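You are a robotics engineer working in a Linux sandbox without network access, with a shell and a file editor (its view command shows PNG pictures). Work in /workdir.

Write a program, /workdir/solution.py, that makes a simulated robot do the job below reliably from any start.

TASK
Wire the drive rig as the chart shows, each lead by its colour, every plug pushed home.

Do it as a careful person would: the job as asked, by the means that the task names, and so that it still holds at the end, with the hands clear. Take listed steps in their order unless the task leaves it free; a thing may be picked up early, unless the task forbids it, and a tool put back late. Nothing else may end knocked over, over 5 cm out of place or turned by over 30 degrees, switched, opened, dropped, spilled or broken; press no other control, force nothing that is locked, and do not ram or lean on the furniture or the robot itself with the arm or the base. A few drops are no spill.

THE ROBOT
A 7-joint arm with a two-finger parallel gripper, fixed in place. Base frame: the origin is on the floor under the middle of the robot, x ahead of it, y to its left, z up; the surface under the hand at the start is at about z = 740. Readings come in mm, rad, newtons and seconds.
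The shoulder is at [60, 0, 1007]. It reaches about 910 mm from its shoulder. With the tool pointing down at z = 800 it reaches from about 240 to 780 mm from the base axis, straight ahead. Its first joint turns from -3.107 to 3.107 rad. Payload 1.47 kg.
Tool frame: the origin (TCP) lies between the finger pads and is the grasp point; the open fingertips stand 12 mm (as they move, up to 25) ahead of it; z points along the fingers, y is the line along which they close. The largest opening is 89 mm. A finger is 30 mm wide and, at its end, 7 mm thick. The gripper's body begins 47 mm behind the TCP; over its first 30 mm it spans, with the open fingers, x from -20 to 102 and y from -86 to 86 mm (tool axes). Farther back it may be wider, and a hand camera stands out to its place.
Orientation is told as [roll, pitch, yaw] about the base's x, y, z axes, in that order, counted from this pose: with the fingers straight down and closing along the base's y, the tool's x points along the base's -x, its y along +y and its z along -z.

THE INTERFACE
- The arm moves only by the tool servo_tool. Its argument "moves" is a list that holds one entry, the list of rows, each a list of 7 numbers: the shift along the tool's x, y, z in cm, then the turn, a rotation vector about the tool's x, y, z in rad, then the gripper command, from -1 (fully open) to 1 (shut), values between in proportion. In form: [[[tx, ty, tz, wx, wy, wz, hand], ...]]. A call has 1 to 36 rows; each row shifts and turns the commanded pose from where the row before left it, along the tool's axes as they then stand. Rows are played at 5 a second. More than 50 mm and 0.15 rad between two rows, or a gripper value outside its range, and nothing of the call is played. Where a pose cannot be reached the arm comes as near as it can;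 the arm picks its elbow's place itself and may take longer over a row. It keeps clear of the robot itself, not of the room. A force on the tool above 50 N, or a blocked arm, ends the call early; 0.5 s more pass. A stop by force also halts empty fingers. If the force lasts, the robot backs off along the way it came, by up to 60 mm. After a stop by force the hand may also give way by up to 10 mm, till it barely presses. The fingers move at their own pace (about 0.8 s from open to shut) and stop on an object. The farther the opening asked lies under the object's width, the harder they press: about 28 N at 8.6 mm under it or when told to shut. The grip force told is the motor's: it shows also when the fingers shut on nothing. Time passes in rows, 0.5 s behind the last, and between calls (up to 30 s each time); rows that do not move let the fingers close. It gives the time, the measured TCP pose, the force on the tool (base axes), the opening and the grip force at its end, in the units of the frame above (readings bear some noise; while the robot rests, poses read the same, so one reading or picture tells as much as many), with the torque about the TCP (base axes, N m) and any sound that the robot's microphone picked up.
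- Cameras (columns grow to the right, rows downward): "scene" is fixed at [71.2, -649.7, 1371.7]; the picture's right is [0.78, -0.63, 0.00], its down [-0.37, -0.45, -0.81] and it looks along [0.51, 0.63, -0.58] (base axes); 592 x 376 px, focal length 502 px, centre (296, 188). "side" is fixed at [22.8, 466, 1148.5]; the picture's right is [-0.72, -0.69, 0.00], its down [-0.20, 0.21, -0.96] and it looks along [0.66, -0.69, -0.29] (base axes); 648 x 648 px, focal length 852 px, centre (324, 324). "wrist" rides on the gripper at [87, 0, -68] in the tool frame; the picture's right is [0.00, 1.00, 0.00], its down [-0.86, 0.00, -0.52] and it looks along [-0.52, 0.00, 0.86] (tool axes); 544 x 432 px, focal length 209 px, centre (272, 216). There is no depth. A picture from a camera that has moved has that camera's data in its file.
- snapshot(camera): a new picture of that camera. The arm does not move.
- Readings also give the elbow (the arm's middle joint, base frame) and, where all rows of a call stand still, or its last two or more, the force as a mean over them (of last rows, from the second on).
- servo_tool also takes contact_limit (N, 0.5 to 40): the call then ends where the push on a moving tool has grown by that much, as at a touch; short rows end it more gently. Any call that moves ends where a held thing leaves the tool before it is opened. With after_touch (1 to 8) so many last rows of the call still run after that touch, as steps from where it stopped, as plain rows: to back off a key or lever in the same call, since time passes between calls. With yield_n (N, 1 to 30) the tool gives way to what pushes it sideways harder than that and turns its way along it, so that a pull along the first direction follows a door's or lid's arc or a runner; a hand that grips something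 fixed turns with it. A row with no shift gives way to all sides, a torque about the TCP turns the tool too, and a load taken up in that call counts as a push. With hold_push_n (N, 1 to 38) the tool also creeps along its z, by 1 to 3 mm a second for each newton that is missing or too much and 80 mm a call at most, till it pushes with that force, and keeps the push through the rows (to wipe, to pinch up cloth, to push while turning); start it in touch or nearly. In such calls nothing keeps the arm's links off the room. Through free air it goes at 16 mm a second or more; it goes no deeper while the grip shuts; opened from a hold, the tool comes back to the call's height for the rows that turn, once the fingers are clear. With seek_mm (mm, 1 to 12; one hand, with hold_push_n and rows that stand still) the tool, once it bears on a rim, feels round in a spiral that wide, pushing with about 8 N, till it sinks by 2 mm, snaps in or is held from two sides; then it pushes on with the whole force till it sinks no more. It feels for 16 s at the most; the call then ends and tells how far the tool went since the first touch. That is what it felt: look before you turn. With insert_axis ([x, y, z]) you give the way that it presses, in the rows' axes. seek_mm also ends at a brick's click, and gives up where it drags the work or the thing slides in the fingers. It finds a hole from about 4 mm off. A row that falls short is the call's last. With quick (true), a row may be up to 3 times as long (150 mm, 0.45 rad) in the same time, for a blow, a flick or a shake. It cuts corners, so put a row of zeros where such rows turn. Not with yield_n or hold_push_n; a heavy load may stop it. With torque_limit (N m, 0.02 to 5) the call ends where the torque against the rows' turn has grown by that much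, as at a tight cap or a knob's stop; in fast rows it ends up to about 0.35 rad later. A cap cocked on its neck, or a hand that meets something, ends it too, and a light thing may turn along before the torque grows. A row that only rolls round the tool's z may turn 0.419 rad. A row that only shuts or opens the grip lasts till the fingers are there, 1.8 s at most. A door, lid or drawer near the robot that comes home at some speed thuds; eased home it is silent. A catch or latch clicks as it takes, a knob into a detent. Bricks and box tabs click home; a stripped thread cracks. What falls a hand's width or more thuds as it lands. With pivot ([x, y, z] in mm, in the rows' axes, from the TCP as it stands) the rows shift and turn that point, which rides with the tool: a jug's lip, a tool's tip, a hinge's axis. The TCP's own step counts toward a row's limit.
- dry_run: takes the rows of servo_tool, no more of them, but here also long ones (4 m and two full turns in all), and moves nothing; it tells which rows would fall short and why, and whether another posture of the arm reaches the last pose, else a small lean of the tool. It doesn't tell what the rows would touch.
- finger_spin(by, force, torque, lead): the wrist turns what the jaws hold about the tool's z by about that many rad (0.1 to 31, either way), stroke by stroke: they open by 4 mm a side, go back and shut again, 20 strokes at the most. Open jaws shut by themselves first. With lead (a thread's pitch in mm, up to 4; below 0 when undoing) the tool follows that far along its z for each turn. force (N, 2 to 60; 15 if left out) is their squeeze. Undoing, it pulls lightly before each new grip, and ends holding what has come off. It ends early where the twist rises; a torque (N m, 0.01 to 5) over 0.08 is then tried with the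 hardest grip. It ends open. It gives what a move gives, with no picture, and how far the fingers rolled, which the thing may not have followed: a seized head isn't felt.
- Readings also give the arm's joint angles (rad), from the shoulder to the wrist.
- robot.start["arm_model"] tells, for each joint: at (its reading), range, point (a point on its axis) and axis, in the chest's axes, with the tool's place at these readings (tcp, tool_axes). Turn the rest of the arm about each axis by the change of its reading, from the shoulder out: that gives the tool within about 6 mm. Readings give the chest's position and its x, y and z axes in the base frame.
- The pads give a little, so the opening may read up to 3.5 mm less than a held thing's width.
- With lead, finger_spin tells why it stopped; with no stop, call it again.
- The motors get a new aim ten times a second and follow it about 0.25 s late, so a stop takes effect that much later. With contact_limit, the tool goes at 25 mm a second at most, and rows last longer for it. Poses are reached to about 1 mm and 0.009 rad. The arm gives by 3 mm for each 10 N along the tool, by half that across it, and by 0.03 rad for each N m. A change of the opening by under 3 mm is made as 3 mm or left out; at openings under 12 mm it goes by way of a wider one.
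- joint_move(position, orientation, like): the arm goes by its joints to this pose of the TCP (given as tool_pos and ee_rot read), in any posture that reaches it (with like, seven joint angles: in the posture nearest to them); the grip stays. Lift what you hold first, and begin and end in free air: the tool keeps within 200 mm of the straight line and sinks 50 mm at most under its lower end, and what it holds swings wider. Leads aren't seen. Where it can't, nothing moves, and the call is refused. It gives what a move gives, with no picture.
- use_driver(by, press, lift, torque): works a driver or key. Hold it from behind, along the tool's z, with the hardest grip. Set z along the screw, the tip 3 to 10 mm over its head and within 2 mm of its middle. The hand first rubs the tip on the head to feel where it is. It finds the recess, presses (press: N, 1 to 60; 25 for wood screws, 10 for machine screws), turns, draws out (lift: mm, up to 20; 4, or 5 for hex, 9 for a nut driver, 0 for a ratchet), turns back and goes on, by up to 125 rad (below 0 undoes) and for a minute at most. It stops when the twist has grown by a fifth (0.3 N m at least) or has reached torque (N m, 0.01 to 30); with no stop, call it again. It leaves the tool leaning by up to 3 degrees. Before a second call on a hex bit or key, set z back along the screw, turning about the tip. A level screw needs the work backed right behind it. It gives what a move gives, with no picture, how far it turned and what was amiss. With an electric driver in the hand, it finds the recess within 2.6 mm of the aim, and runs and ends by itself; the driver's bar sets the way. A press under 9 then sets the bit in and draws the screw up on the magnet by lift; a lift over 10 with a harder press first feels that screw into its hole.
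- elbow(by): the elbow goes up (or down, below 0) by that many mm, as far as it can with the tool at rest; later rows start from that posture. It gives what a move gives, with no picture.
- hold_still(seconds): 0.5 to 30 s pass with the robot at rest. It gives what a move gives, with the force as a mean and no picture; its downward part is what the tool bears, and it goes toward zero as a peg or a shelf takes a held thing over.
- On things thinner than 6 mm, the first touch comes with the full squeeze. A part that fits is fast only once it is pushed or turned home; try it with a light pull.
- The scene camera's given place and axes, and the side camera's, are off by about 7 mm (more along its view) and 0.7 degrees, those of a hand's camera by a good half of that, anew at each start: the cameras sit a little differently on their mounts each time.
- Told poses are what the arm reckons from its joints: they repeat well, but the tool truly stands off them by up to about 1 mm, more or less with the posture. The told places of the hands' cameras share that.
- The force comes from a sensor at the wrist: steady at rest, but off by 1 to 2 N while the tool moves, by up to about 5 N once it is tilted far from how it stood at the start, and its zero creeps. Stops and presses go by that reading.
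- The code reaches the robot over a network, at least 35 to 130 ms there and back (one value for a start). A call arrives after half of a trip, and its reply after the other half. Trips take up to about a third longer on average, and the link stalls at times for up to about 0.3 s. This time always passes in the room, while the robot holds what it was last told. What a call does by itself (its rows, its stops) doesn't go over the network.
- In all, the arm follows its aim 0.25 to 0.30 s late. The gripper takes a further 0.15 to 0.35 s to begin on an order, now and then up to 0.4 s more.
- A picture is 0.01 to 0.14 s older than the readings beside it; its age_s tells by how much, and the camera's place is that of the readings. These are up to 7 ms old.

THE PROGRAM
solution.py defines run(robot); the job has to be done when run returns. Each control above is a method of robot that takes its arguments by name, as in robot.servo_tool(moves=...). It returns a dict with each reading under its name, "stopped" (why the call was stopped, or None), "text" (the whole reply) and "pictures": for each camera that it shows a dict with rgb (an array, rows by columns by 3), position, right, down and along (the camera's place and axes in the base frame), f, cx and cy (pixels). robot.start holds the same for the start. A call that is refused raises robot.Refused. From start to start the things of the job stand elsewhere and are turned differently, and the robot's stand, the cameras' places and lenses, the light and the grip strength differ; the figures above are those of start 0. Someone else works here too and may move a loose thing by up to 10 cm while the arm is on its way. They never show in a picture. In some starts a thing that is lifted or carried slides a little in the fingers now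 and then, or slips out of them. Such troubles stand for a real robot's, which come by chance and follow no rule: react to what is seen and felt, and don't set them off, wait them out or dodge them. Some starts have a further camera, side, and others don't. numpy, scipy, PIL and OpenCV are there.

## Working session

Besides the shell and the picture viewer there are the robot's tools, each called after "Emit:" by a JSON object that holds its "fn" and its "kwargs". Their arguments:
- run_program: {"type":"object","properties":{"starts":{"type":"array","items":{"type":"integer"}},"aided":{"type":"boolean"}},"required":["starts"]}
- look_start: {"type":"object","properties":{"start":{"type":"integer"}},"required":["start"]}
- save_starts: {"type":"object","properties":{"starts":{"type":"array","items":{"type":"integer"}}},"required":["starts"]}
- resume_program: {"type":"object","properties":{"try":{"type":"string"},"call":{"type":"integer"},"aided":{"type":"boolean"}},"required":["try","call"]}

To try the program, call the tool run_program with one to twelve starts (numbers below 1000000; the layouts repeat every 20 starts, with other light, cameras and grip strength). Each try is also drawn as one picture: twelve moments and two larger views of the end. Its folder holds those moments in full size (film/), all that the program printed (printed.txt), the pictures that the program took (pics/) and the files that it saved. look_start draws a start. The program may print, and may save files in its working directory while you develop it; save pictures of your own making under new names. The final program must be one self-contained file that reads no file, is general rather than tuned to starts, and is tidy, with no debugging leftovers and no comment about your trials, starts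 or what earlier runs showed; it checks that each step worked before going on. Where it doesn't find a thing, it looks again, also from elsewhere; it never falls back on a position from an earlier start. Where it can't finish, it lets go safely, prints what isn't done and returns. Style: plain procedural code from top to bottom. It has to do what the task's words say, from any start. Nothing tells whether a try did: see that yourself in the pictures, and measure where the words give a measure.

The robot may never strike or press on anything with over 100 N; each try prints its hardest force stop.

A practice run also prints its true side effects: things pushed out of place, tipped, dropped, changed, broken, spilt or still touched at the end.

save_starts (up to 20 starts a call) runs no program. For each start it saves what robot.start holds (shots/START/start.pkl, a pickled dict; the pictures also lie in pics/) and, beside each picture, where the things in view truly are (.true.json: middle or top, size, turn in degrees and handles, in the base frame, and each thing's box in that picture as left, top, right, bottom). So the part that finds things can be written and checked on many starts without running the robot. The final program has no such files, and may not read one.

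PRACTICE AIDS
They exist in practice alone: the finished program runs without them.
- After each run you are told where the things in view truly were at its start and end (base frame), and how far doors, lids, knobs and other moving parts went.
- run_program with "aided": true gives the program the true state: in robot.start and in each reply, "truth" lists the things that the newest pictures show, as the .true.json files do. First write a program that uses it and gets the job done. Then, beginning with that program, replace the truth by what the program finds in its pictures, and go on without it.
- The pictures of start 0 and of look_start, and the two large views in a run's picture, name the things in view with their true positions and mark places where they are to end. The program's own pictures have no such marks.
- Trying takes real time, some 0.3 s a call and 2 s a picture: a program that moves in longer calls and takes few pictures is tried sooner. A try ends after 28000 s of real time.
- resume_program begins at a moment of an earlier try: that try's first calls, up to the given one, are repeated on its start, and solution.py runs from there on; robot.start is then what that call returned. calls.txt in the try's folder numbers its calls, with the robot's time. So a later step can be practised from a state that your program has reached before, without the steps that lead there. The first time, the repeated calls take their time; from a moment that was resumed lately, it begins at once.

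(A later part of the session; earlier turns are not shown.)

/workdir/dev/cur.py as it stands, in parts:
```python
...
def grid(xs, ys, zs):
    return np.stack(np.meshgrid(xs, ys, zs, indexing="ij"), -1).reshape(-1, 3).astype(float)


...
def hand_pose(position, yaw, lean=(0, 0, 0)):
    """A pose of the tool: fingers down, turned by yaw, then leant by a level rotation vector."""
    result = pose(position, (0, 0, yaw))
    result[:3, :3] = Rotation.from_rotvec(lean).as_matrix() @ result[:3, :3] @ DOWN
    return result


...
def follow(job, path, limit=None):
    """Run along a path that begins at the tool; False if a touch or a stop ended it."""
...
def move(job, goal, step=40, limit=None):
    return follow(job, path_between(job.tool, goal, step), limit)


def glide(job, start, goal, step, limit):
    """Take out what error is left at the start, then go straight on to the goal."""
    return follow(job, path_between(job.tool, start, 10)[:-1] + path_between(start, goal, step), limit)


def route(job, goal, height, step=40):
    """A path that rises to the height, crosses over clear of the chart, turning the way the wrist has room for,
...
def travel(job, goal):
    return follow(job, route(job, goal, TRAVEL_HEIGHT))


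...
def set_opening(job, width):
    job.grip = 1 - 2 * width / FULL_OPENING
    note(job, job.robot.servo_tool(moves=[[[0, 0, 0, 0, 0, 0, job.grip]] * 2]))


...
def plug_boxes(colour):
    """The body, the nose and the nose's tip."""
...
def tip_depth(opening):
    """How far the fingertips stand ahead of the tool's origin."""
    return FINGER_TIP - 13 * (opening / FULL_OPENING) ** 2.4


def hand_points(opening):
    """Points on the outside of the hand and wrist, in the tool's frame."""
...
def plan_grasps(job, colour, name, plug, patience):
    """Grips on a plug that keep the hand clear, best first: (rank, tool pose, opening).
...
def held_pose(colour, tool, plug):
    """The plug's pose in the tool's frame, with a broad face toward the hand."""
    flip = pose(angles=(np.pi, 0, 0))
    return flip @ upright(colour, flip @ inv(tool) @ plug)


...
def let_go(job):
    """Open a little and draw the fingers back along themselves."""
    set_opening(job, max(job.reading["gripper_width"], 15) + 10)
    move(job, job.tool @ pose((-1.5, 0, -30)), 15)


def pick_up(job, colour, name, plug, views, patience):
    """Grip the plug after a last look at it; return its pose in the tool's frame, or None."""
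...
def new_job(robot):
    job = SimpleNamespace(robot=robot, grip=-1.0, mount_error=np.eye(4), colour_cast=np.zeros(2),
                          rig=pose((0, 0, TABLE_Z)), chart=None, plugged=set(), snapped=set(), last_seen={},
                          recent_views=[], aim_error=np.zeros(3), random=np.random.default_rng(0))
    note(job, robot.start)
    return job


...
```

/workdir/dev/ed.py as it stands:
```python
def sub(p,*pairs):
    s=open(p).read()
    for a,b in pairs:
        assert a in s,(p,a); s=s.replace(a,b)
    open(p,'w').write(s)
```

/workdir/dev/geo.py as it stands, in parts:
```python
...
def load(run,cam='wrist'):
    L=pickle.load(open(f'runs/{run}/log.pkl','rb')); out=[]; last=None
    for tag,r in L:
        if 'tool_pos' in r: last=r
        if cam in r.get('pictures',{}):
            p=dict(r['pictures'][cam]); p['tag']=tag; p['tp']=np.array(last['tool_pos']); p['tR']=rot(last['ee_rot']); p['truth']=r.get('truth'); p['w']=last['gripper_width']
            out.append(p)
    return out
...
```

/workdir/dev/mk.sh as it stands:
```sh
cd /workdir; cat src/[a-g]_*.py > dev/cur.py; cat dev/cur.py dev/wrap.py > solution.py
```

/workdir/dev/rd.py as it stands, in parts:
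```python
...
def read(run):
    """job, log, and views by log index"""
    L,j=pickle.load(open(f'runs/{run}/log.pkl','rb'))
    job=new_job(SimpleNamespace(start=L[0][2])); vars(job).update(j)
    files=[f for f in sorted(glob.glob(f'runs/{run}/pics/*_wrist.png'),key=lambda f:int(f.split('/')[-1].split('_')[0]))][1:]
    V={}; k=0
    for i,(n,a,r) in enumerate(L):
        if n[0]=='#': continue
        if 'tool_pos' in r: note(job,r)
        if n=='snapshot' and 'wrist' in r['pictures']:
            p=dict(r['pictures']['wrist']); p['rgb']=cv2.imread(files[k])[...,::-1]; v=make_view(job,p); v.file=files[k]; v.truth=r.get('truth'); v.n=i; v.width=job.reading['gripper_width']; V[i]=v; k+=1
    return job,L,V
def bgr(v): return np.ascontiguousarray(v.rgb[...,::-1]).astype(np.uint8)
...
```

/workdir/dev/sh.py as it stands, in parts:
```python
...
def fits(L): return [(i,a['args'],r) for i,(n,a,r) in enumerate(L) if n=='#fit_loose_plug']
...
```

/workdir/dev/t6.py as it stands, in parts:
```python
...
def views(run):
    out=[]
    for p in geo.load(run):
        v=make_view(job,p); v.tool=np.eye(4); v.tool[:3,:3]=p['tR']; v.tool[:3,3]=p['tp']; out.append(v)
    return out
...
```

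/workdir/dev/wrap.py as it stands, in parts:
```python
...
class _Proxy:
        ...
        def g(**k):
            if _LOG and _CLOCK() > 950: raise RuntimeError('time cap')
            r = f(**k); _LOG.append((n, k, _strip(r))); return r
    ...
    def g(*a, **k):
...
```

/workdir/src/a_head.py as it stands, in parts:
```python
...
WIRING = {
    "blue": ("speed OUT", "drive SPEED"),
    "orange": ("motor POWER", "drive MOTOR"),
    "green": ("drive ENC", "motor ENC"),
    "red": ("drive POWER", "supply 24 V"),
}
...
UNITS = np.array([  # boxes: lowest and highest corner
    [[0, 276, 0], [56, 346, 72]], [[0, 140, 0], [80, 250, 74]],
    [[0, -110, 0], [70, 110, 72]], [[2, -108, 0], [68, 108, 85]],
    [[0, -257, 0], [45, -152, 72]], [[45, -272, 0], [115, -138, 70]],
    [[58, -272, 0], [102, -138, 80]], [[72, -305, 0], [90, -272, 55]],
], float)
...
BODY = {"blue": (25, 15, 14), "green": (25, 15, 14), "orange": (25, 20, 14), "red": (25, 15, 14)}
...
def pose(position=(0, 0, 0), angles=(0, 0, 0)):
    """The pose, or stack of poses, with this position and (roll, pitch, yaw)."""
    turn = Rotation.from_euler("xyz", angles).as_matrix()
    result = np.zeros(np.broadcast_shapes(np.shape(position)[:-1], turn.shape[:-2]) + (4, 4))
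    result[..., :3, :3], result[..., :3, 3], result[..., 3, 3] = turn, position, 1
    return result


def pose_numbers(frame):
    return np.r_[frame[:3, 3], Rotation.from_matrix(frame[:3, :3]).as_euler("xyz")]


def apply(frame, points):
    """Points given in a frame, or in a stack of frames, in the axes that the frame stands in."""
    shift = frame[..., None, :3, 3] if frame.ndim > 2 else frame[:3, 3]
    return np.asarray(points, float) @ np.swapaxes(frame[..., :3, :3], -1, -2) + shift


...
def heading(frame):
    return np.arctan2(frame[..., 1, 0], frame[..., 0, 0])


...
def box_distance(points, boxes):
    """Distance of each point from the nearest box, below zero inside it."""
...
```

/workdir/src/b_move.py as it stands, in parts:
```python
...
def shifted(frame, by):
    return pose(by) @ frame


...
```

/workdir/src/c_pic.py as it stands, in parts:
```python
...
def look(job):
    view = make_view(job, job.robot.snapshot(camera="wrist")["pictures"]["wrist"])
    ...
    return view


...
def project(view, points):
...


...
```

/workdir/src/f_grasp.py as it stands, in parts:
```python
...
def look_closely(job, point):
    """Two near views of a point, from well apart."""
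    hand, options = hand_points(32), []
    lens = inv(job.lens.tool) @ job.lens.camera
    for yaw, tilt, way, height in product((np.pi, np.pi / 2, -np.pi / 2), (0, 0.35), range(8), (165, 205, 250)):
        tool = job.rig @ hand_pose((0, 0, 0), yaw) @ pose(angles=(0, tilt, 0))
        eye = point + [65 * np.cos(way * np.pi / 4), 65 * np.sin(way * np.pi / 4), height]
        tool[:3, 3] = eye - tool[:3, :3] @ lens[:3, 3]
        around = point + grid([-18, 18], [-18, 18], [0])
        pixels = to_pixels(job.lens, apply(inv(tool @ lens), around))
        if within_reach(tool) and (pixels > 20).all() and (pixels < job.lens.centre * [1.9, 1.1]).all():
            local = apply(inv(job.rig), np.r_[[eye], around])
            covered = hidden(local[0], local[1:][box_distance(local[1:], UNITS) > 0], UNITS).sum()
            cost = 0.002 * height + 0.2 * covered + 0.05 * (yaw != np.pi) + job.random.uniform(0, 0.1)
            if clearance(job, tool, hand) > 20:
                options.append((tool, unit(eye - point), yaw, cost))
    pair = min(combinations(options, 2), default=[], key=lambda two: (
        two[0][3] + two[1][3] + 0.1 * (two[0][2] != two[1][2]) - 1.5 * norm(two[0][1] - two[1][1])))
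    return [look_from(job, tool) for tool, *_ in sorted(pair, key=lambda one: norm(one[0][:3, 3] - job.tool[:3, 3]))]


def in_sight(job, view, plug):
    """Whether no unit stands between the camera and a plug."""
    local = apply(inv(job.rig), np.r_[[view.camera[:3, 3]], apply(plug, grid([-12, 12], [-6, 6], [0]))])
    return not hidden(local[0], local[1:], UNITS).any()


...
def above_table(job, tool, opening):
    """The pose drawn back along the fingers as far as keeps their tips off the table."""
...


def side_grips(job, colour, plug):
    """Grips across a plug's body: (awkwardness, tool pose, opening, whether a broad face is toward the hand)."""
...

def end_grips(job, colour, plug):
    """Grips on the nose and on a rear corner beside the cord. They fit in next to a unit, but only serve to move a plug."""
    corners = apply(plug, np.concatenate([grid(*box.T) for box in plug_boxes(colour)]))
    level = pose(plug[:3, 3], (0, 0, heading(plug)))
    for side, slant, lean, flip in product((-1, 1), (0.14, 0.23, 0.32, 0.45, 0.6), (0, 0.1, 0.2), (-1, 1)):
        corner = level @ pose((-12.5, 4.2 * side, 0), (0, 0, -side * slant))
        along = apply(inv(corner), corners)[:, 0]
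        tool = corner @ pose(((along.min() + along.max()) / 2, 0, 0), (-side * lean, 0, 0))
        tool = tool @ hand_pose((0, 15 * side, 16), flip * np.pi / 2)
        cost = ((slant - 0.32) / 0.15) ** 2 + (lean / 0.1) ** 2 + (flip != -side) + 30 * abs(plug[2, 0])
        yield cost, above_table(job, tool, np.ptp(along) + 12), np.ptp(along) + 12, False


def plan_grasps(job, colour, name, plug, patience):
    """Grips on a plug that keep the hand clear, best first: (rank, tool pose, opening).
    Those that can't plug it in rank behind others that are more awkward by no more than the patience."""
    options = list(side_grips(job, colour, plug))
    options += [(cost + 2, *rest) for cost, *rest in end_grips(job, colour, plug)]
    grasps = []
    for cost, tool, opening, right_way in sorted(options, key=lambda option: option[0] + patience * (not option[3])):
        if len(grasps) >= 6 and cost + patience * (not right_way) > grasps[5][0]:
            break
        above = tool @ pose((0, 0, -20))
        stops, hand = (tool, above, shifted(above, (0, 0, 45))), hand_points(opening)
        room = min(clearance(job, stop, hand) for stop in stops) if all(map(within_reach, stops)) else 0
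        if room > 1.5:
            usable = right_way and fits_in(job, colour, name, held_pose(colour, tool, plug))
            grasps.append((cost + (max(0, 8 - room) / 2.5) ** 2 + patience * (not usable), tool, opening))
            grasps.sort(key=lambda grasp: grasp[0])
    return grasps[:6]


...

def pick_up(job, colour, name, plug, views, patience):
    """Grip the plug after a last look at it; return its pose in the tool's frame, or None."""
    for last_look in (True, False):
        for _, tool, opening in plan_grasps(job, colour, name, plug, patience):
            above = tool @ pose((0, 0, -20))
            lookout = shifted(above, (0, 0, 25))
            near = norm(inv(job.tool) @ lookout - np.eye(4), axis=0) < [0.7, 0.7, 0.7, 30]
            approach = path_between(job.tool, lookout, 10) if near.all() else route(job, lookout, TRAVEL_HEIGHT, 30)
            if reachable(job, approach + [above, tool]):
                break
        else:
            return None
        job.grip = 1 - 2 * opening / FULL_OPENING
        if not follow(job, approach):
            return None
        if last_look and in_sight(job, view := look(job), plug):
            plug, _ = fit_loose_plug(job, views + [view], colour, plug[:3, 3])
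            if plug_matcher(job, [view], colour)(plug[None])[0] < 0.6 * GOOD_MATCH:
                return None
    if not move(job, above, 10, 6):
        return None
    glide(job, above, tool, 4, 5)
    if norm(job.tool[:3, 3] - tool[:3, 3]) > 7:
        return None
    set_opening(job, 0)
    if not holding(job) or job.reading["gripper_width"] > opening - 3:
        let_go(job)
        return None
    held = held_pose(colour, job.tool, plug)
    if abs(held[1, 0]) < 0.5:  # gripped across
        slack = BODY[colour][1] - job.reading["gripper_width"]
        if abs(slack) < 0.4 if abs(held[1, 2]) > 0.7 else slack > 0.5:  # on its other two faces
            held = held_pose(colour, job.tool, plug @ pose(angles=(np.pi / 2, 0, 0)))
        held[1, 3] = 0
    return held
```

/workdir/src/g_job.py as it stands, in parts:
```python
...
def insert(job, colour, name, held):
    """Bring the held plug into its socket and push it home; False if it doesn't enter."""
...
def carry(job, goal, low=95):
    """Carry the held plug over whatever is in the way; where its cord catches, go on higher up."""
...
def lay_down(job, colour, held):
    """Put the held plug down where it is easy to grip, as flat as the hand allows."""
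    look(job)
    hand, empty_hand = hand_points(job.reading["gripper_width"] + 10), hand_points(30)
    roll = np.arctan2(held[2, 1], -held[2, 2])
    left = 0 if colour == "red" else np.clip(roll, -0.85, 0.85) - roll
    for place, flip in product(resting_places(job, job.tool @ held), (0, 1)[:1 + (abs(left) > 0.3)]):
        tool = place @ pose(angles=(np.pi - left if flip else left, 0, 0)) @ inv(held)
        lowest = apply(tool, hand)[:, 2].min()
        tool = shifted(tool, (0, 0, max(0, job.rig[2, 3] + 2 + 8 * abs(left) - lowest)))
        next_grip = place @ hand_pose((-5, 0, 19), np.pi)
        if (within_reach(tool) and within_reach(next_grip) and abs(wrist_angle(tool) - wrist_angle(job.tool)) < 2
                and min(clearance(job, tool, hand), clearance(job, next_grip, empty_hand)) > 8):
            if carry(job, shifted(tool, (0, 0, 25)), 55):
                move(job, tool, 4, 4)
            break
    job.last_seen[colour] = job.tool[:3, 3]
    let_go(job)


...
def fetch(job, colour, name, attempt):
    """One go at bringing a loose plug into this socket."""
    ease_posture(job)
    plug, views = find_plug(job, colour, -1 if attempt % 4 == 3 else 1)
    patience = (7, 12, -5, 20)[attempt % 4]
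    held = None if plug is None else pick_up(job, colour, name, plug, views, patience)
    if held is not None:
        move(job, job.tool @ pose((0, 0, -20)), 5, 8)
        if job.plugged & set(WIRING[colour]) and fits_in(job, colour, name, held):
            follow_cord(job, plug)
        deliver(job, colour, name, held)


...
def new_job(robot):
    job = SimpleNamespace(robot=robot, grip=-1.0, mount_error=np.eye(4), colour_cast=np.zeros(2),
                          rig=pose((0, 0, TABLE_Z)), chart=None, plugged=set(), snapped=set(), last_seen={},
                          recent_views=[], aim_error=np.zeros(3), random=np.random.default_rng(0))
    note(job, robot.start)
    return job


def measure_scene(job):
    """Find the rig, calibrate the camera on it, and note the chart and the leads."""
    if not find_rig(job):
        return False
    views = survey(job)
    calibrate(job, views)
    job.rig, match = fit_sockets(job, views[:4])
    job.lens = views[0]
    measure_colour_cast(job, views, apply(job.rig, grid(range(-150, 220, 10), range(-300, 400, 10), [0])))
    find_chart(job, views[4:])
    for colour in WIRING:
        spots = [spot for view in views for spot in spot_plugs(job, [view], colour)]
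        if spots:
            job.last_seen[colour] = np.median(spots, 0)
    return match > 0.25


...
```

```bash
cd /workdir && cat > /tmp/e2.py <<'E'
import sys; sys.path.insert(0,'dev')
from ed import sub
sub('src/g_job.py',
('left = 0 if colour == "red" else np.clip(roll, -0.85, 0.85) - roll','left = np.clip(roll, -0.85, 0.85) - roll'),
('(abs(left) > 0.3)','(abs(left) > 0.6)'),
('''    """One go at bringing a loose plug into this socket."""
''','''    """One go at bringing a loose plug into this socket. Where gripping keeps failing,
    the plug is moved elsewhere first, or the lead's other plug is taken."""
'''),
('''-1 if attempt % 4 == 3 else 1)
    patience = (7, 12, -5, 20)[attempt % 4]
    held = None if plug is None else pick_up(job, colour, name, plug, views, patience)
''','''-1 if job.misses % 4 == 3 else 1)
    patience = -5 if job.misses % 4 == 2 else 5 + 3 * attempt
    held = None if plug is None else pick_up(job, colour, name, plug, views, patience)
    job.misses = job.misses + 1 if held is None else 0
'''),
('recent_views=[],','recent_views=[], misses=0,'))
E
python3 /tmp/e2.py && sh dev/mk.sh && cat > dev/t11.py <<'E'
import sys,time; sys.path.insert(0,'dev')
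from rd import *; from sh import fits; import cur
ims=[]
for run in ('011_start2','011_start4','011_start5','011_start6','011_start7','011_start8','011_start13'):
    job,L,V=read(run); F=fits(L); job.plugged=set(); seen=[]
    for i,A,(T,m) in F:
        vs=[V[n] for n in A[1]]; col=A[2]; loc=inv(job.rig)@T; d=box_distance(loc[:3,3],UNITS)
        if m<1 or d>38 or d<3 or any(norm(loc[:3,3]-s)<25 for s in seen): continue
        seen.append(loc[:3,3]); t=time.time(); G=plan_grasps(job,col,WIRING[col][0],T,5)
        print(run[4:],col,loc[:3,3].round(),round(np.degrees(heading(loc))),'d',round(d),[(round(g[0],1),round(g[2])) for g in G[:3]],round(time.time()-t,1))
        if not G: continue
        _,tool,op=G[0]; job.recent_views=vs; job.tool=tool@pose((0,0,-20)); held=held_pose(col,tool,T)
        job.reading=dict(job.reading,gripper_width=op-12); out=[]
        cur.look=lambda job:None; cur.let_go=lambda job:None; cur.carry=lambda job,g,low:out.append(shifted(g,(0,0,-25))); t=time.time()
        lay_down(job,col,held); v=vs[0]; im=bgr(v)
        for P in apply(tool,hand_points(op)[hand_points(op)[:,2]>18]): cv2.circle(im,tuple(np.int32(project(v,P))),1,(255,255,255),-1)
        if out:
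            Q=out[0]@held; print('    ->',pose_numbers(inv(job.rig)@Q).round(1),round(time.time()-t,1))
            cv2.arrowedLine(im,tuple(np.int32(project(v,apply(Q,[-20,0,0])))),tuple(np.int32(project(v,apply(Q,[26,0,0])))),(255,0,255),2)
        c=project(v,T[:3,3]); ims.append(cv2.getRectSubPix(im,(300,260),(float(c[0]),float(c[1]))))
W=5; ims+=[np.zeros_like(ims[0])]*(-len(ims)%W)
cv2.imwrite('v/sh.png',np.vstack([np.hstack(ims[i:i+W]) for i in range(0,len(ims),W)]))
E
python3 dev/t11.py
```

```text
start2 blue [-29. 105.   8.] -95 d 29 [(np.float64(8.2), 53), (np.float64(8.9), 53), (np.float64(9.2), 53)] 1.0
    -> [-89.3  45.1   9.1   0.    0.   -2. ] 0.1
start2 green [ 112. -112.    8.] 125 d 26 [] 1.5
start4 red [109. 173.   8.] -84 d 29 [(np.float64(7.6), 49), (np.float64(8.0), 49), (np.float64(8.6), 49)] 1.0
    -> [153.8 113.1   8.4   0.    0.   -1.2] 0.1
start5 orange [-27. -52.   7.] 96 d 27 [(np.float64(8.1), 52), (np.float64(8.7), 53), (np.float64(9.1), 52)] 1.0
    -> [-87.4   7.7   7.4   0.    0.    2. ] 0.1
start5 red [96. 95.  7.] -93 d 26 [(np.float64(8.7), 48), (np.float64(9.0), 48), (np.float64(9.6), 48)] 1.0
    -> [-67.  154.4   7.    0.    0.    2.8] 0.2
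start6 green [ 90. -40.  10.] 126 d 20 [] 1.7
start7 orange [ -31. -112.    7.] 95 d 31 [(np.float64(7.4), 53), (np.float64(7.6), 52), (np.float64(8.3), 53)] 0.9
    -> [-76.1 -52.4   7.1   0.    0.    1.9] 0.1
start7 green [ 89. -74.   9.] 118 d 19 [] 1.8
start8 orange [ -36. -106.    7.] 110 d 36 [(np.float64(7.3), 53), (np.float64(7.6), 52), (np.float64(8.0), 53)] 0.9
    -> [-80.9 -60.6   7.5   0.    0.    2.1] 0.1
start8 red [108. 164.   7.] -91 d 28 [(np.float64(8.1), 49), (np.float64(8.4), 49), (np.float64(9.1), 49)] 1.0
    -> [152.8 148.8   8.4   0.    0.   -1.1] 0.1
start13 blue [-32. 111.   9.] -124 d 32 [(np.float64(7.7), 53), (np.float64(8.5), 52), (np.float64(8.7), 53)] 1.1
    -> [-76.6  65.8   8.5   0.    0.   -2.3] 0.1
```

View /workdir/v/sh.png

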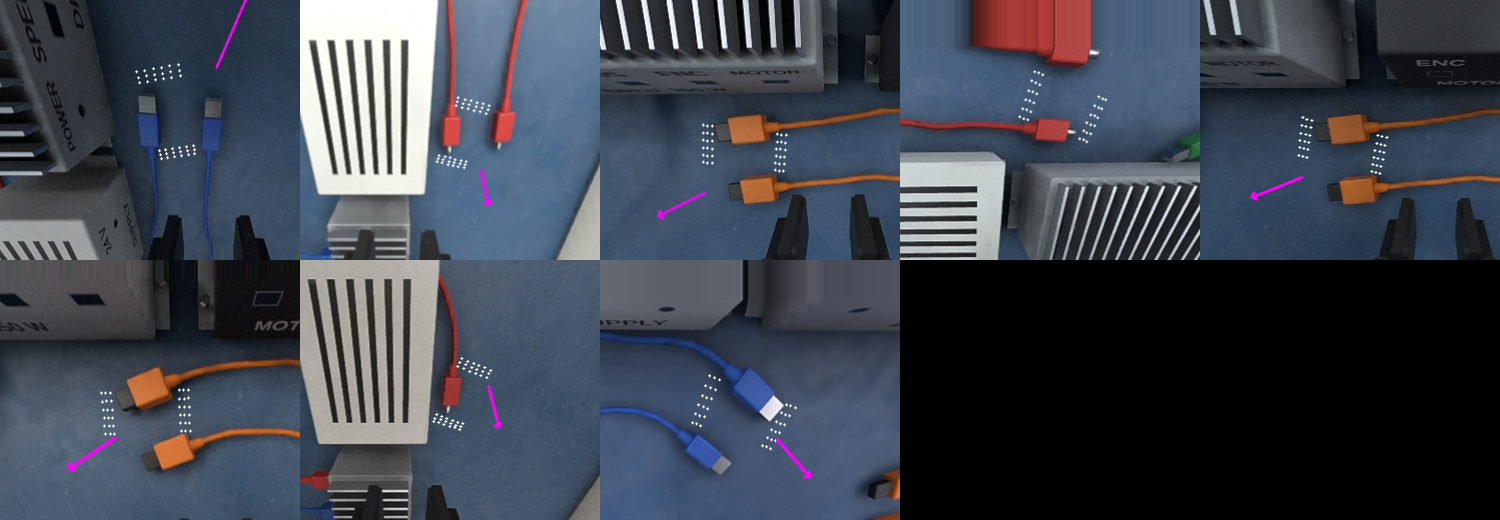

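```bash
cd /workdir && cat > dev/x2.py <<'E'

def run(robot):
    job = new_job(robot); job.rig = pose((560, -200, 740)); job.chart = None
    OFF = {'blue': -2, 'green': -2, 'orange': -0.5, 'red': 0.5}
    def true(colour, near):
        r = job.robot.snapshot(camera='wrist')
        T = [t for t in r['truth'] if t['name'] == colour + ' plug']
        t = min(T, key=lambda t: norm(np.array(t['centre'][:2]) - near[:2]))
        a = np.radians(t['yaw'] + 90)
        return pose(np.array(t['centre']) + OFF[colour] * np.array([np.cos(a), np.sin(a), 0]), (0, 0, a)), t
    first = robot.start['tool_pos'][1] < -130 and robot.start['tool_pos'][1] > -136
    T0 = {c: [t for t in robot.start['truth'] if t['name'] == c + ' plug'] for c in ('blue', 'orange')}
    colour = 'blue' if first else 'orange'
    near = np.array(min(T0[colour], key=lambda t: t['centre'][0])['centre'], float)
    if first:
        for w in (15, 30, 45, 60, 75):
            job.grip = 1 - 2 * w / 89
            travel(job, hand_pose((400, -200, 775), np.pi)) if w == 15 else set_opening(job, w)
            move(job, hand_pose((400, -200, 750), np.pi), 1.0, 2)
            print('tip', job.reading['gripper_width'], job.tool[2, 3] - 740, job.reading['contact_force'])
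            move(job, hand_pose((400, -200, 770), np.pi), 5)
    for slant, aside, lift in ((0.32, 15, 0), (0, 0, 5), (0.3, 0, 5), (0.5, 0, 5), (0.5, -7, 5), (0.5, 7, 5), (0.7, 0, 5), (0.7, -7, 5), (0.9, 0, 5), (0, 7, 5), (1.1, -7, 5)):
        travel(job, hand_pose((near[0] - 30, near[1], 880), np.pi))
        plug, t0 = true(colour, near); near = plug[:3, 3]
        side = 1 if plug[0, 1] < 0 else -1
        frame = plug @ pose((0, 0, 0), (0, 0, -side * slant))
        pts = np.concatenate([grid(*b.T) for b in plug_boxes(colour)] + [grid([-22.5], [-3, 3], [0])] * bool(lift))
        along = apply(inv(frame) @ plug, pts)[:, 0]; opening = np.ptp(along) + 12
        tool = frame @ hand_pose(((along.min() + along.max()) / 2, side * aside, 0), np.pi / 2 * (1 if frame[0, 1] < 0 else -1))
        tool[2, 3] = 740 + 1 + lift + tip_depth(opening - 10)
        job.grip = 1 - 2 * opening / 89
        follow(job, route(job, shifted(tool, (0, 0, 20)), 100, 30))
        ok = glide(job, shifted(tool, (0, 0, 20)), tool, 4, 5); dz = job.tool[2, 3] - tool[2, 3]; F = job.reading['contact_force']
        set_opening(job, 0); w = job.reading['gripper_width']
        move(job, shifted(job.tool, (0, 0, 60)), 5, 8); w2 = job.reading['gripper_width']
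        p2, t = true(colour, near)
        print(f'{slant} {aside} {lift}: op {opening:.0f} ok {ok} dz {dz:.1f} F {F} w {w} {w2} | moved', (p2[:3, 3] - near).round(), 'yaw', t['yaw'] - t0['yaw'], 'tilt', t['tilt'], t['foot_top_z'])
        move(job, shifted(tool, (0, 0, 1)), 5, 4); let_go(job)
E
cat src/[a-g]_*.py > dev/cur.py; cat dev/cur.py dev/x2.py > solution.py; python3 - <<'E'
import pickle
for s in (0,1,3,11):
    d=pickle.load(open(f'/workdir/shots/{s}/start.pkl','rb')); print(s,d['tool_pos'],'truth' in d)
E
```

```text
0 [443.2, -133.1, 1039.8] False
1 [376.4, 107.0, 1064.2] False
3 [380.5, -248.0, 1072.1] False
11 [370.3, 121.3, 1121.8] False
```

Emit:
{"fn": "run_program", "kwargs": {"starts": [0,1], "aided": true}}

```text
start 0: the program ran to its end; ended at 228 s after 125 calls; force stops 0; side effects: none; picture: runs/012_start0/film.png
truly, at the start (base frame, mm): blue rig lead middle [461.0, 9.0, 743.0]; blue plug middle [466.0, -117.0, 747.0], turned -167.0 degrees; blue plug middle [512.0, -106.0, 747.0], turned -167.0 degrees; red rig lead middle [733.0, 15.0, 743.0]; red plug middle [724.0, -108.0, 747.0], turned 165.0 degrees; green rig lead middle [710.0, -355.0, 743.0]; green plug middle [728.0, -227.0, 747.0], turned -34.0 degrees; green plug middle [768.0, -254.0, 747.0], turned -34.0 degrees; orange rig lead middle [504.0, -376.0, 743.0]; orange plug middle [460.0, -266.0, 747.0], turned 23.0 degrees; orange plug middle [505.0, -247.0, 747.0], turned 23.0 degrees
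truly, at the end (base frame, mm): blue rig lead middle [444.0, -36.0, 743.0]; blue plug middle [417.0, -183.0, 747.0], turned 150.0 degrees; blue plug middle [518.0, -111.0, 747.0], turned -178.0 degrees; red rig lead middle [733.0, 15.0, 743.0]; red plug middle [724.0, -108.0, 747.0], turned 165.0 degrees; green rig lead middle [710.0, -355.0, 743.0]; green plug middle [728.0, -227.0, 747.0], turned -34.0 degrees; green plug middle [768.0, -254.0, 747.0], turned -34.0 degrees; orange rig lead middle [504.0, -376.0, 743.0]; orange plug middle [460.0, -266.0, 747.0], turned 23.0 degrees; orange plug middle [505.0, -247.0, 747.0], turned 23.0 degrees
tip 15.1 25.100000000000023 [-0.2, 0.4, 0.4]
tip 30.5 24.700000000000045 [0.3, -0.1, 0.6]
tip 45.1 23.5 [0.6, -0.1, 0.1]
tip 60.5 20.899999999999977 [0.4, 0.0, 0.3]
tip 75.3 17.100000000000023 [0.6, -0.1, 0.3]
0.32 15 0: op 53 ok True dz 0.3 F [0.3, 0.1, -0.1] w 40.8 40.8 | moved [ 0.  0. 60.] yaw 0.0 tilt 90 [800.0, 814.0]
0 0 5: op 60 ok True dz 0.0 F [-0.1, 0.5, 0.4] w 49.1 49.1 | moved [-1. -0. 61.] yaw 1.0 tilt 99 [797.0, 818.0]
0.3 0 5: op 61 ok True dz 0.3 F [-0.1, 0.6, 0.5] w 30.0 15.7 | moved [-17. -14.  61.] yaw 291.0 tilt 98 [798.0, 819.0]
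0.5 0 5: op 59 ok True dz -0.3 F [0.4, 0.5, 0.3] w 15.1 15.1 | moved [-15.  -6.  61.] yaw -62.0 tilt 99 [797.0, 819.0]
0.5 -7 5: op 59 ok True dz 0.3 F [0.1, 0.3, 0.1] w 17.6 15.7 | moved [-14.  -5.  64.] yaw -55.0 tilt 106 [797.0, 824.0]
0.5 7 5: op 59 ok True dz -0.5 F [0.2, -0.2, 0.2] w 15.1 15.1 | moved [-9. -3. 61.] yaw -61.0 tilt 90 [801.0, 815.0]
0.7 0 5: op 54 ok True dz 0.1 F [0.3, 0.2, 0.1] w 15.1 15.1 | moved [-6. -4. 63.] yaw -49.0 tilt 100 [799.0, 821.0]
0.7 -7 5: op 54 ok True dz 0.4 F [0.3, 0.3, -0.2] w 15.1 15.1 | moved [-10.  -3.  62.] yaw -48.0 tilt 98 [798.0, 819.0]
0.9 0 5: op 49 ok True dz -0.0 F [-0.1, 0.3, 0.4] w 15.1 15.1 | moved [-5. -4. 60.] yaw -38.0 tilt 90 [800.0, 814.0]
0 7 5: op 60 ok True dz 0.3 F [0.2, 0.7, 0.1] w 48.9 48.9 | moved [ 1.  0. 63.] yaw 3.0 tilt 102 [797.0, 822.0]
1.1 -7 5: op 41 ok True dz -0.3 F [0.0, 0.2, -0.3] w 15.1 15.1 | moved [ 1. -2. 61.] yaw -26.0 tilt 93 [799.0, 816.0]

start 1: the program ran to its end; ended at 203 s after 110 calls; force stops 0; side effects: none; picture: runs/012_start1/film.png
truly, at the start (base frame, mm): blue rig lead middle [338.0, 99.0, 743.0]; blue plug middle [335.0, -26.0, 747.0], turned -170.0 degrees; blue plug middle [382.0, -18.0, 747.0], turned -170.0 degrees; red rig lead middle [615.0, 165.0, 743.0]; red plug middle [591.0, 43.0, 747.0], turned 180.0 degrees; red plug middle [639.0, 43.0, 747.0], turned 180.0 degrees; green rig lead middle [627.0, -185.0, 743.0]; green plug middle [589.0, -65.0, 747.0], turned 7.0 degrees; green plug middle [637.0, -59.0, 747.0], turned 7.0 degrees; orange rig lead middle [301.0, -266.0, 743.0]; orange plug middle [324.0, -143.0, 747.0], turned -22.0 degrees; orange plug middle [368.0, -161.0, 747.0], turned -22.0 degrees
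truly, at the end (base frame, mm): blue rig lead middle [338.0, 99.0, 743.0]; blue plug middle [335.0, -26.0, 747.0], turned -170.0 degrees; blue plug middle [382.0, -18.0, 747.0], turned -170.0 degrees; red rig lead middle [615.0, 165.0, 743.0]; red plug middle [591.0, 43.0, 747.0], turned 180.0 degrees; red plug middle [639.0, 43.0, 747.0], turned 180.0 degrees; green rig lead middle [627.0, -185.0, 743.0]; green plug middle [589.0, -65.0, 747.0], turned 7.0 degrees; green plug middle [637.0, -59.0, 747.0], turned 7.0 degrees; orange rig lead middle [333.0, -236.0, 743.0]; orange plug middle [296.0, -102.0, 747.0], turned 24.0 degrees; orange plug middle [391.0, -133.0, 747.0], turned -6.0 degrees
0.32 15 0: op 52 ok True dz 0.4 F [-0.1, 0.0, 0.0] w 40.9 40.9 | moved [ 2.  1. 60.] yaw -1.0 tilt 90 [799.0, 814.0]
0 0 5: op 59 ok True dz 0.2 F [0.0, 0.2, 0.2] w 48.4 48.4 | moved [ 1.  0. 61.] yaw -1.0 tilt 97 [798.0, 818.0]
0.3 0 5: op 60 ok True dz 0.7 F [0.1, 0.0, 0.1] w 41.9 41.9 | moved [-2. -0. 60.] yaw 2.0 tilt 105 [793.0, 820.0]
0.5 0 5: op 58 ok True dz -0.0 F [0.1, 0.0, 0.3] w 40.9 40.9 | moved [ 0. -0. 61.] yaw 7.0 tilt 107 [794.0, 822.0]
0.5 -7 5: op 58 ok True dz -0.2 F [0.0, -0.1, 0.1] w 34.4 34.4 | moved [ 1.  4. 61.] yaw 13.0 tilt 105 [795.0, 822.0]
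0.5 7 5: op 58 ok True dz -0.0 F [0.0, 0.0, 0.1] w 46.5 45.9 | moved [ 0.  2. 60.] yaw 1.0 tilt 90 [800.0, 814.0]
0.7 0 5: op 54 ok True dz -0.1 F [0.0, 0.3, 0.0] w 20.5 20.5 | moved [-1.  5. 60.] yaw 49.0 tilt 89 [800.0, 815.0]
0.7 -7 5: op 54 ok True dz 0.1 F [-0.4, 0.1, 0.1] w 20.8 20.8 | moved [-11.   7.  60.] yaw 44.0 tilt 94 [799.0, 816.0]
0.9 0 5: op 49 ok True dz -0.4 F [0.1, 0.3, -0.1] w 20.1 20.1 | moved [-2.  4. 59.] yaw 38.0 tilt 90 [799.0, 813.0]
0 7 5: op 59 ok True dz 0.2 F [0.0, -0.1, 0.4] w 48.0 48.0 | moved [-1.  0. 60.] yaw 0.0 tilt 96 [798.0, 817.0]
1.1 -7 5: op 44 ok True dz -0.2 F [-0.1, 0.0, -0.1] w 20.1 20.1 | moved [ 2.  1. 60.] yaw 27.0 tilt 91 [799.0, 814.0]
```

```bash
cd /workdir && cat > /tmp/e3.py <<'E'
import sys; sys.path.insert(0,'dev')
from ed import sub
s=open('src/f_grasp.py').read()
a=s.index('def end_grips'); b=s.index('def plan_grasps')
s=s[:a]+'''def end_grips(job, colour, plug):
    """Grips more or less along a plug, one finger over its cord. They have room next to a unit,
    but only serve to move the plug."""
    outline = np.concatenate([grid(*box.T) for box in plug_boxes(colour)] + [grid([-22.5], [-3, 3], [0])])
    for slant, aside, lean, flip in product(np.arange(-6, 7) * 0.18, (-7, 0, 7), np.arange(-2, 3) * 0.12, (-1, 1)):
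        jaws = pose(plug[:3, 3], (0, 0, heading(plug) + slant))
        along = apply(inv(jaws) @ plug, outline)[:, 0]
        opening = np.ptp(along) + 12
        tool = jaws @ pose(((along.min() + along.max()) / 2, 0, -1), (lean, 0, 0))
        tool = above_table(job, tool @ hand_pose((0, aside, tip_depth(opening - 10)), flip * np.pi / 2), opening)
        cost = 2 + 3 * min(abs(slant), 0.5) + 0.05 * abs(aside) + (lean / 0.2) ** 2 + 30 * plug[2, 0] ** 2
        yield cost + 1.5 * (not in_sight(job, shifted(tool, (0, 0, 45)), plug)), tool, opening, False


'''+s[b:]
open('src/f_grasp.py','w').write(s)
sub('src/f_grasp.py',
('** 2.4','** 3'),
('''    options = list(side_grips(job, colour, plug))
    options += [(cost + 2, *rest) for cost, *rest in end_grips(job, colour, plug)]
    grasps = []
''','''    options, grasps = [*side_grips(job, colour, plug), *end_grips(job, colour, plug)], []
'''),
('''def in_sight(job, view, plug):
    """Whether no unit stands between the camera and a plug."""
    local = apply(inv(job.rig), np.r_[[view.camera[:3, 3]], apply(plug, grid([-12, 12], [-6, 6], [0]))])
''','''def in_sight(job, tool, plug):
    """Whether no unit stands between a plug and the camera, with the tool at this pose."""
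    local = apply(inv(job.rig), np.r_[[(tool @ job.lens.mount)[:3, 3]], apply(plug, grid([-12, 12], [-6, 6], [0]))])
'''),
('''    lens = inv(job.lens.tool) @ job.lens.camera
''','''    lens = job.lens.mount
'''),
('''        if last_look and in_sight(job, view := look(job), plug):
''','''        if last_look and in_sight(job, job.tool, plug):
            view = look(job)
'''),
('''    held = held_pose(colour, job.tool, plug)
    if abs(held[1, 0]) < 0.5:  # gripped across
        slack = BODY[colour][1] - job.reading["gripper_width"]
        if abs(slack) < 0.4 if abs(held[1, 2]) > 0.7 else slack > 0.5:  # on its other two faces
            held = held_pose(colour, job.tool, plug @ pose(angles=(np.pi / 2, 0, 0)))
        held[1, 3] = 0
    return held
''','''    return settled(job, colour, plug)
'''),
('''def pick_up(''','''def settled(job, colour, plug):
    """The pose in the tool's frame that a plug takes as the fingers shut on it."""
    held = held_pose(colour, job.tool, plug)
    slack = BODY[colour][1] - job.reading["gripper_width"]
    if slack > -7:  # it lies across the fingers
        if abs(slack) < 0.4 if abs(held[1, 2]) > 0.7 else slack > 0.5:  # they are on its other two faces
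            held = held_pose(colour, job.tool, plug @ pose(angles=(np.pi / 2, 0, 0)))
        held[:3, :3] = pose(angles=(0, 0, np.pi * (held[0, 0] < 0) - heading(held)))[:3, :3] @ held[:3, :3]
        held[1, 3] = 0
    return held


def pick_up('''))
sub('src/g_job.py',('''    job.lens = views[0]
''','''    job.lens = SimpleNamespace(mount=inv(views[0].tool) @ views[0].camera, focal=views[0].focal, centre=views[0].centre)
'''))
sub('dev/rd.py',('''    return job,L,V''','''    v=next(iter(V.values())); job.lens=SimpleNamespace(mount=inv(v.tool)@v.camera,focal=v.focal,centre=v.centre)
    return job,L,V'''))
E
python3 /tmp/e3.py && sh dev/mk.sh && python3 dev/t11.py
```

```text
start2 blue [-29. 105.   8.] -95 d 29 [(np.float64(7.4), 61), (np.float64(7.7), 61), (np.float64(7.9), 61)] 1.1
    -> [-76.7  45.2   7.    0.    0.   -1.9] 0.1
start2 green [ 112. -112.    8.] 125 d 26 [(np.float64(14.1), 61), (np.float64(14.1), 61), (np.float64(14.2), 61)] 3.5
    -> [174.2 -50.7   7.    0.    0.    2. ] 0.1
start4 red [109. 173.   8.] -84 d 29 [(np.float64(7.5), 57), (np.float64(7.7), 57), (np.float64(7.9), 57)] 1.2
    -> [156.2 113.4   7.    0.    0.   -1.2] 0.1
start5 orange [-27. -52.   7.] 96 d 27 [(np.float64(7.7), 59), (np.float64(7.8), 59), (np.float64(8.0), 60)] 1.3
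    -> [-89.8   7.5   7.    0.    0.    2. ] 0.1
start5 red [96. 95.  7.] -93 d 26 [(np.float64(7.7), 57), (np.float64(8.5), 57), (np.float64(8.8), 57)] 1.9
    -> [143.5  34.8   7.    0.    0.   -0.8] 0.2
start6 green [ 90. -40.  10.] 126 d 20 [(np.float64(9.9), 55), (np.float64(9.9), 51), (np.float64(10.5), 51)] 2.8
    -> [-73.1   5.6  23.8   0.3   0.    2.2] 0.1
start7 orange [ -31. -112.    7.] 95 d 31 [(np.float64(7.4), 59), (np.float64(7.4), 59), (np.float64(7.7), 59)] 1.0
    -> [-76.1 -52.4   7.    0.    0.    1.9] 0.1
start7 green [ 89. -74.   9.] 118 d 19 [] 3.8
start8 orange [ -36. -106.    7.] 110 d 36 [(np.float64(7.7), 59), (np.float64(7.9), 60), (np.float64(7.9), 60)] 1.1
    -> [-83.1 -61.4   7.    0.    0.    2.1] 0.1
start8 red [108. 164.   7.] -91 d 28 [(np.float64(7.4), 57), (np.float64(7.4), 57), (np.float64(7.7), 57)] 1.1
    -> [152.8 148.8   7.    0.    0.   -1.1] 0.1
start13 blue [-32. 111.   9.] -124 d 32 [(np.float64(8.8), 60), (np.float64(8.9), 58), (np.float64(8.9), 58)] 2.2
    -> [-79.   66.4   7.    0.    0.   -2.3] 0.1
```

```bash
cd /workdir && cat > /tmp/e4.py <<'E'
import sys; sys.path.insert(0,'dev')
from ed import sub
sub('src/f_grasp.py',
('''    for slant, aside, lean, flip in product(np.arange(-6, 7) * 0.18, (-7, 0, 7), np.arange(-2, 3) * 0.12, (-1, 1)):
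''','''    leans = grid(np.arange(-2, 3) * 0.12, [-0.16, 0, 0.16], [0])
    for slant, aside, lean, flip in product(np.arange(-6, 7) * 0.18, (-8, 0, 8), leans, (-1, 1)):
'''),
('0, -1), (lean, 0, 0))','0, -1), lean)'),
('(lean / 0.2) ** 2 + 30 * plug[2, 0] ** 2','norm(lean / [0.2, 0.1, 1]) ** 2 + 30 * plug[2, 0] ** 2'))
sub('src/g_job.py',
('''            if carry(job, shifted(tool, (0, 0, 25)), 55):
                move(job, tool, 4, 4)
            break
''','''            carry(job, shifted(tool, (0, 0, 25)), 55)
            break
    lowest = min(apply(job.tool, hand)[:, 2].min() - 1 - 8 * abs(left), (job.tool @ held)[2, 3] - 8)
    move(job, shifted(job.tool, (0, 0, job.rig[2, 3] - lowest)), 4, 4)
'''))
E
python3 /tmp/e4.py && sh dev/mk.sh && python3 dev/t11.py | grep -A1 green; sed -n '/^def lay_down/,/^def deliver/p' src/g_job.py
```

```text
def lay_down(job, colour, held):
    """Put the held plug down where it is easy to grip, as flat as the hand allows."""
    look(job)
    hand, empty_hand = hand_points(job.reading["gripper_width"] + 10), hand_points(30)
    roll = np.arctan2(held[2, 1], -held[2, 2])
    left = np.clip(roll, -0.85, 0.85) - roll
    for place, flip in product(resting_places(job, job.tool @ held), (0, 1)[:1 + (abs(left) > 0.6)]):
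        tool = place @ pose(angles=(np.pi - left if flip else left, 0, 0)) @ inv(held)
        lowest = apply(tool, hand)[:, 2].min()
        tool = shifted(tool, (0, 0, max(0, job.rig[2, 3] + 2 + 8 * abs(left) - lowest)))
        next_grip = place @ hand_pose((-5, 0, 19), np.pi)
        if (within_reach(tool) and within_reach(next_grip) and abs(wrist_angle(tool) - wrist_angle(job.tool)) < 2
                and min(clearance(job, tool, hand), clearance(job, next_grip, empty_hand)) > 8):
            carry(job, shifted(tool, (0, 0, 25)), 55)
            break
    lowest = min(apply(job.tool, hand)[:, 2].min() - 1 - 8 * abs(left), (job.tool @ held)[2, 3] - 8)
    move(job, shifted(job.tool, (0, 0, job.rig[2, 3] - lowest)), 4, 4)
    job.last_seen[colour] = job.tool[:3, 3]
    let_go(job)


def deliver(job, colour, name, held):
Traceback (most recent call last):
  File "/workdir/dev/t11.py", line 15, in <module>
    lay_down(job,col,held); v=vs[0]; im=bgr(v)
    ~~~~~~~~^^^^^^^^^^^^^^
  File "/workdir/dev/cur.py", line 993, in lay_down
    move(job, shifted(job.tool, (0, 0, job.rig[2, 3] - lowest)), 4, 4)
    ~~~~^^^^^^^^^^^^^^^^^^^^^^^^^^^^^^^^^^^^^^^^^^^^^^^^^^^^^^^^^^^^^^
  File "/workdir/dev/cur.py", line 212, in move
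    return follow(job, path_between(job.tool, goal, step), limit)
  File "/workdir/dev/cur.py", line 203, in follow
    note(job, job.robot.servo_tool(moves=[rows[first:first + 36]], **options))
              ^^^^^^^^^^^^^^^^^^^^
AttributeError: 'types.SimpleNamespace' object has no attribute 'servo_tool'
```

```bash
cd /workdir && cat > /tmp/e5.py <<'E'
import sys; sys.path.insert(0,'dev')
from ed import sub
sub('src/g_job.py',
('''roll
    for place, flip in''','''roll

    def lowered(tool):
        height = min(apply(tool, hand)[:, 2].min() - 1 - 8 * abs(left), (tool @ held)[2, 3] - 8)
        return shifted(tool, (0, 0, job.rig[2, 3] - height))

    for place, flip in'''),
('''        tool = place @ pose(angles=(np.pi - left if flip else left, 0, 0)) @ inv(held)
        lowest = apply(tool, hand)[:, 2].min()
        tool = shifted(tool, (0, 0, max(0, job.rig[2, 3] + 2 + 8 * abs(left) - lowest)))
''','''        tool = lowered(place @ pose(angles=(np.pi - left if flip else left, 0, 0)) @ inv(held))
'''),
('''    lowest = min(apply(job.tool, hand)[:, 2].min() - 1 - 8 * abs(left), (job.tool @ held)[2, 3] - 8)
    move(job, shifted(job.tool, (0, 0, job.rig[2, 3] - lowest)), 4, 4)
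''','''    move(job, lowered(job.tool), 4, 4)
'''))
sub('dev/t11.py',('cur.look=','cur.move=lambda *a:None; cur.look='))
E
python3 /tmp/e5.py && sh dev/mk.sh && python3 dev/t11.py | grep -A1 green
```

```text
start2 green [ 112. -112.    8.] 125 d 26 [(np.float64(11.2), 61), (np.float64(11.5), 61), (np.float64(12.6), 61)] 6.2
    -> [145.8 -37.9   9.1   0.    0.    1.2] 0.3
--
start6 green [ 90. -40.  10.] 126 d 20 [(np.float64(9.5), 55), (np.float64(9.5), 51), (np.float64(10.5), 51)] 3.2
    -> [-73.1   5.6  22.2   0.3   0.    2.2] 0.1
--
start7 green [ 89. -74.   9.] 118 d 19 [(np.float64(13.7), 60), (np.float64(15.2), 60), (np.float64(17.8), 60)] 9.3
    -> [153.4 -40.2   8.    0.    0.    1.3] 0.6
```

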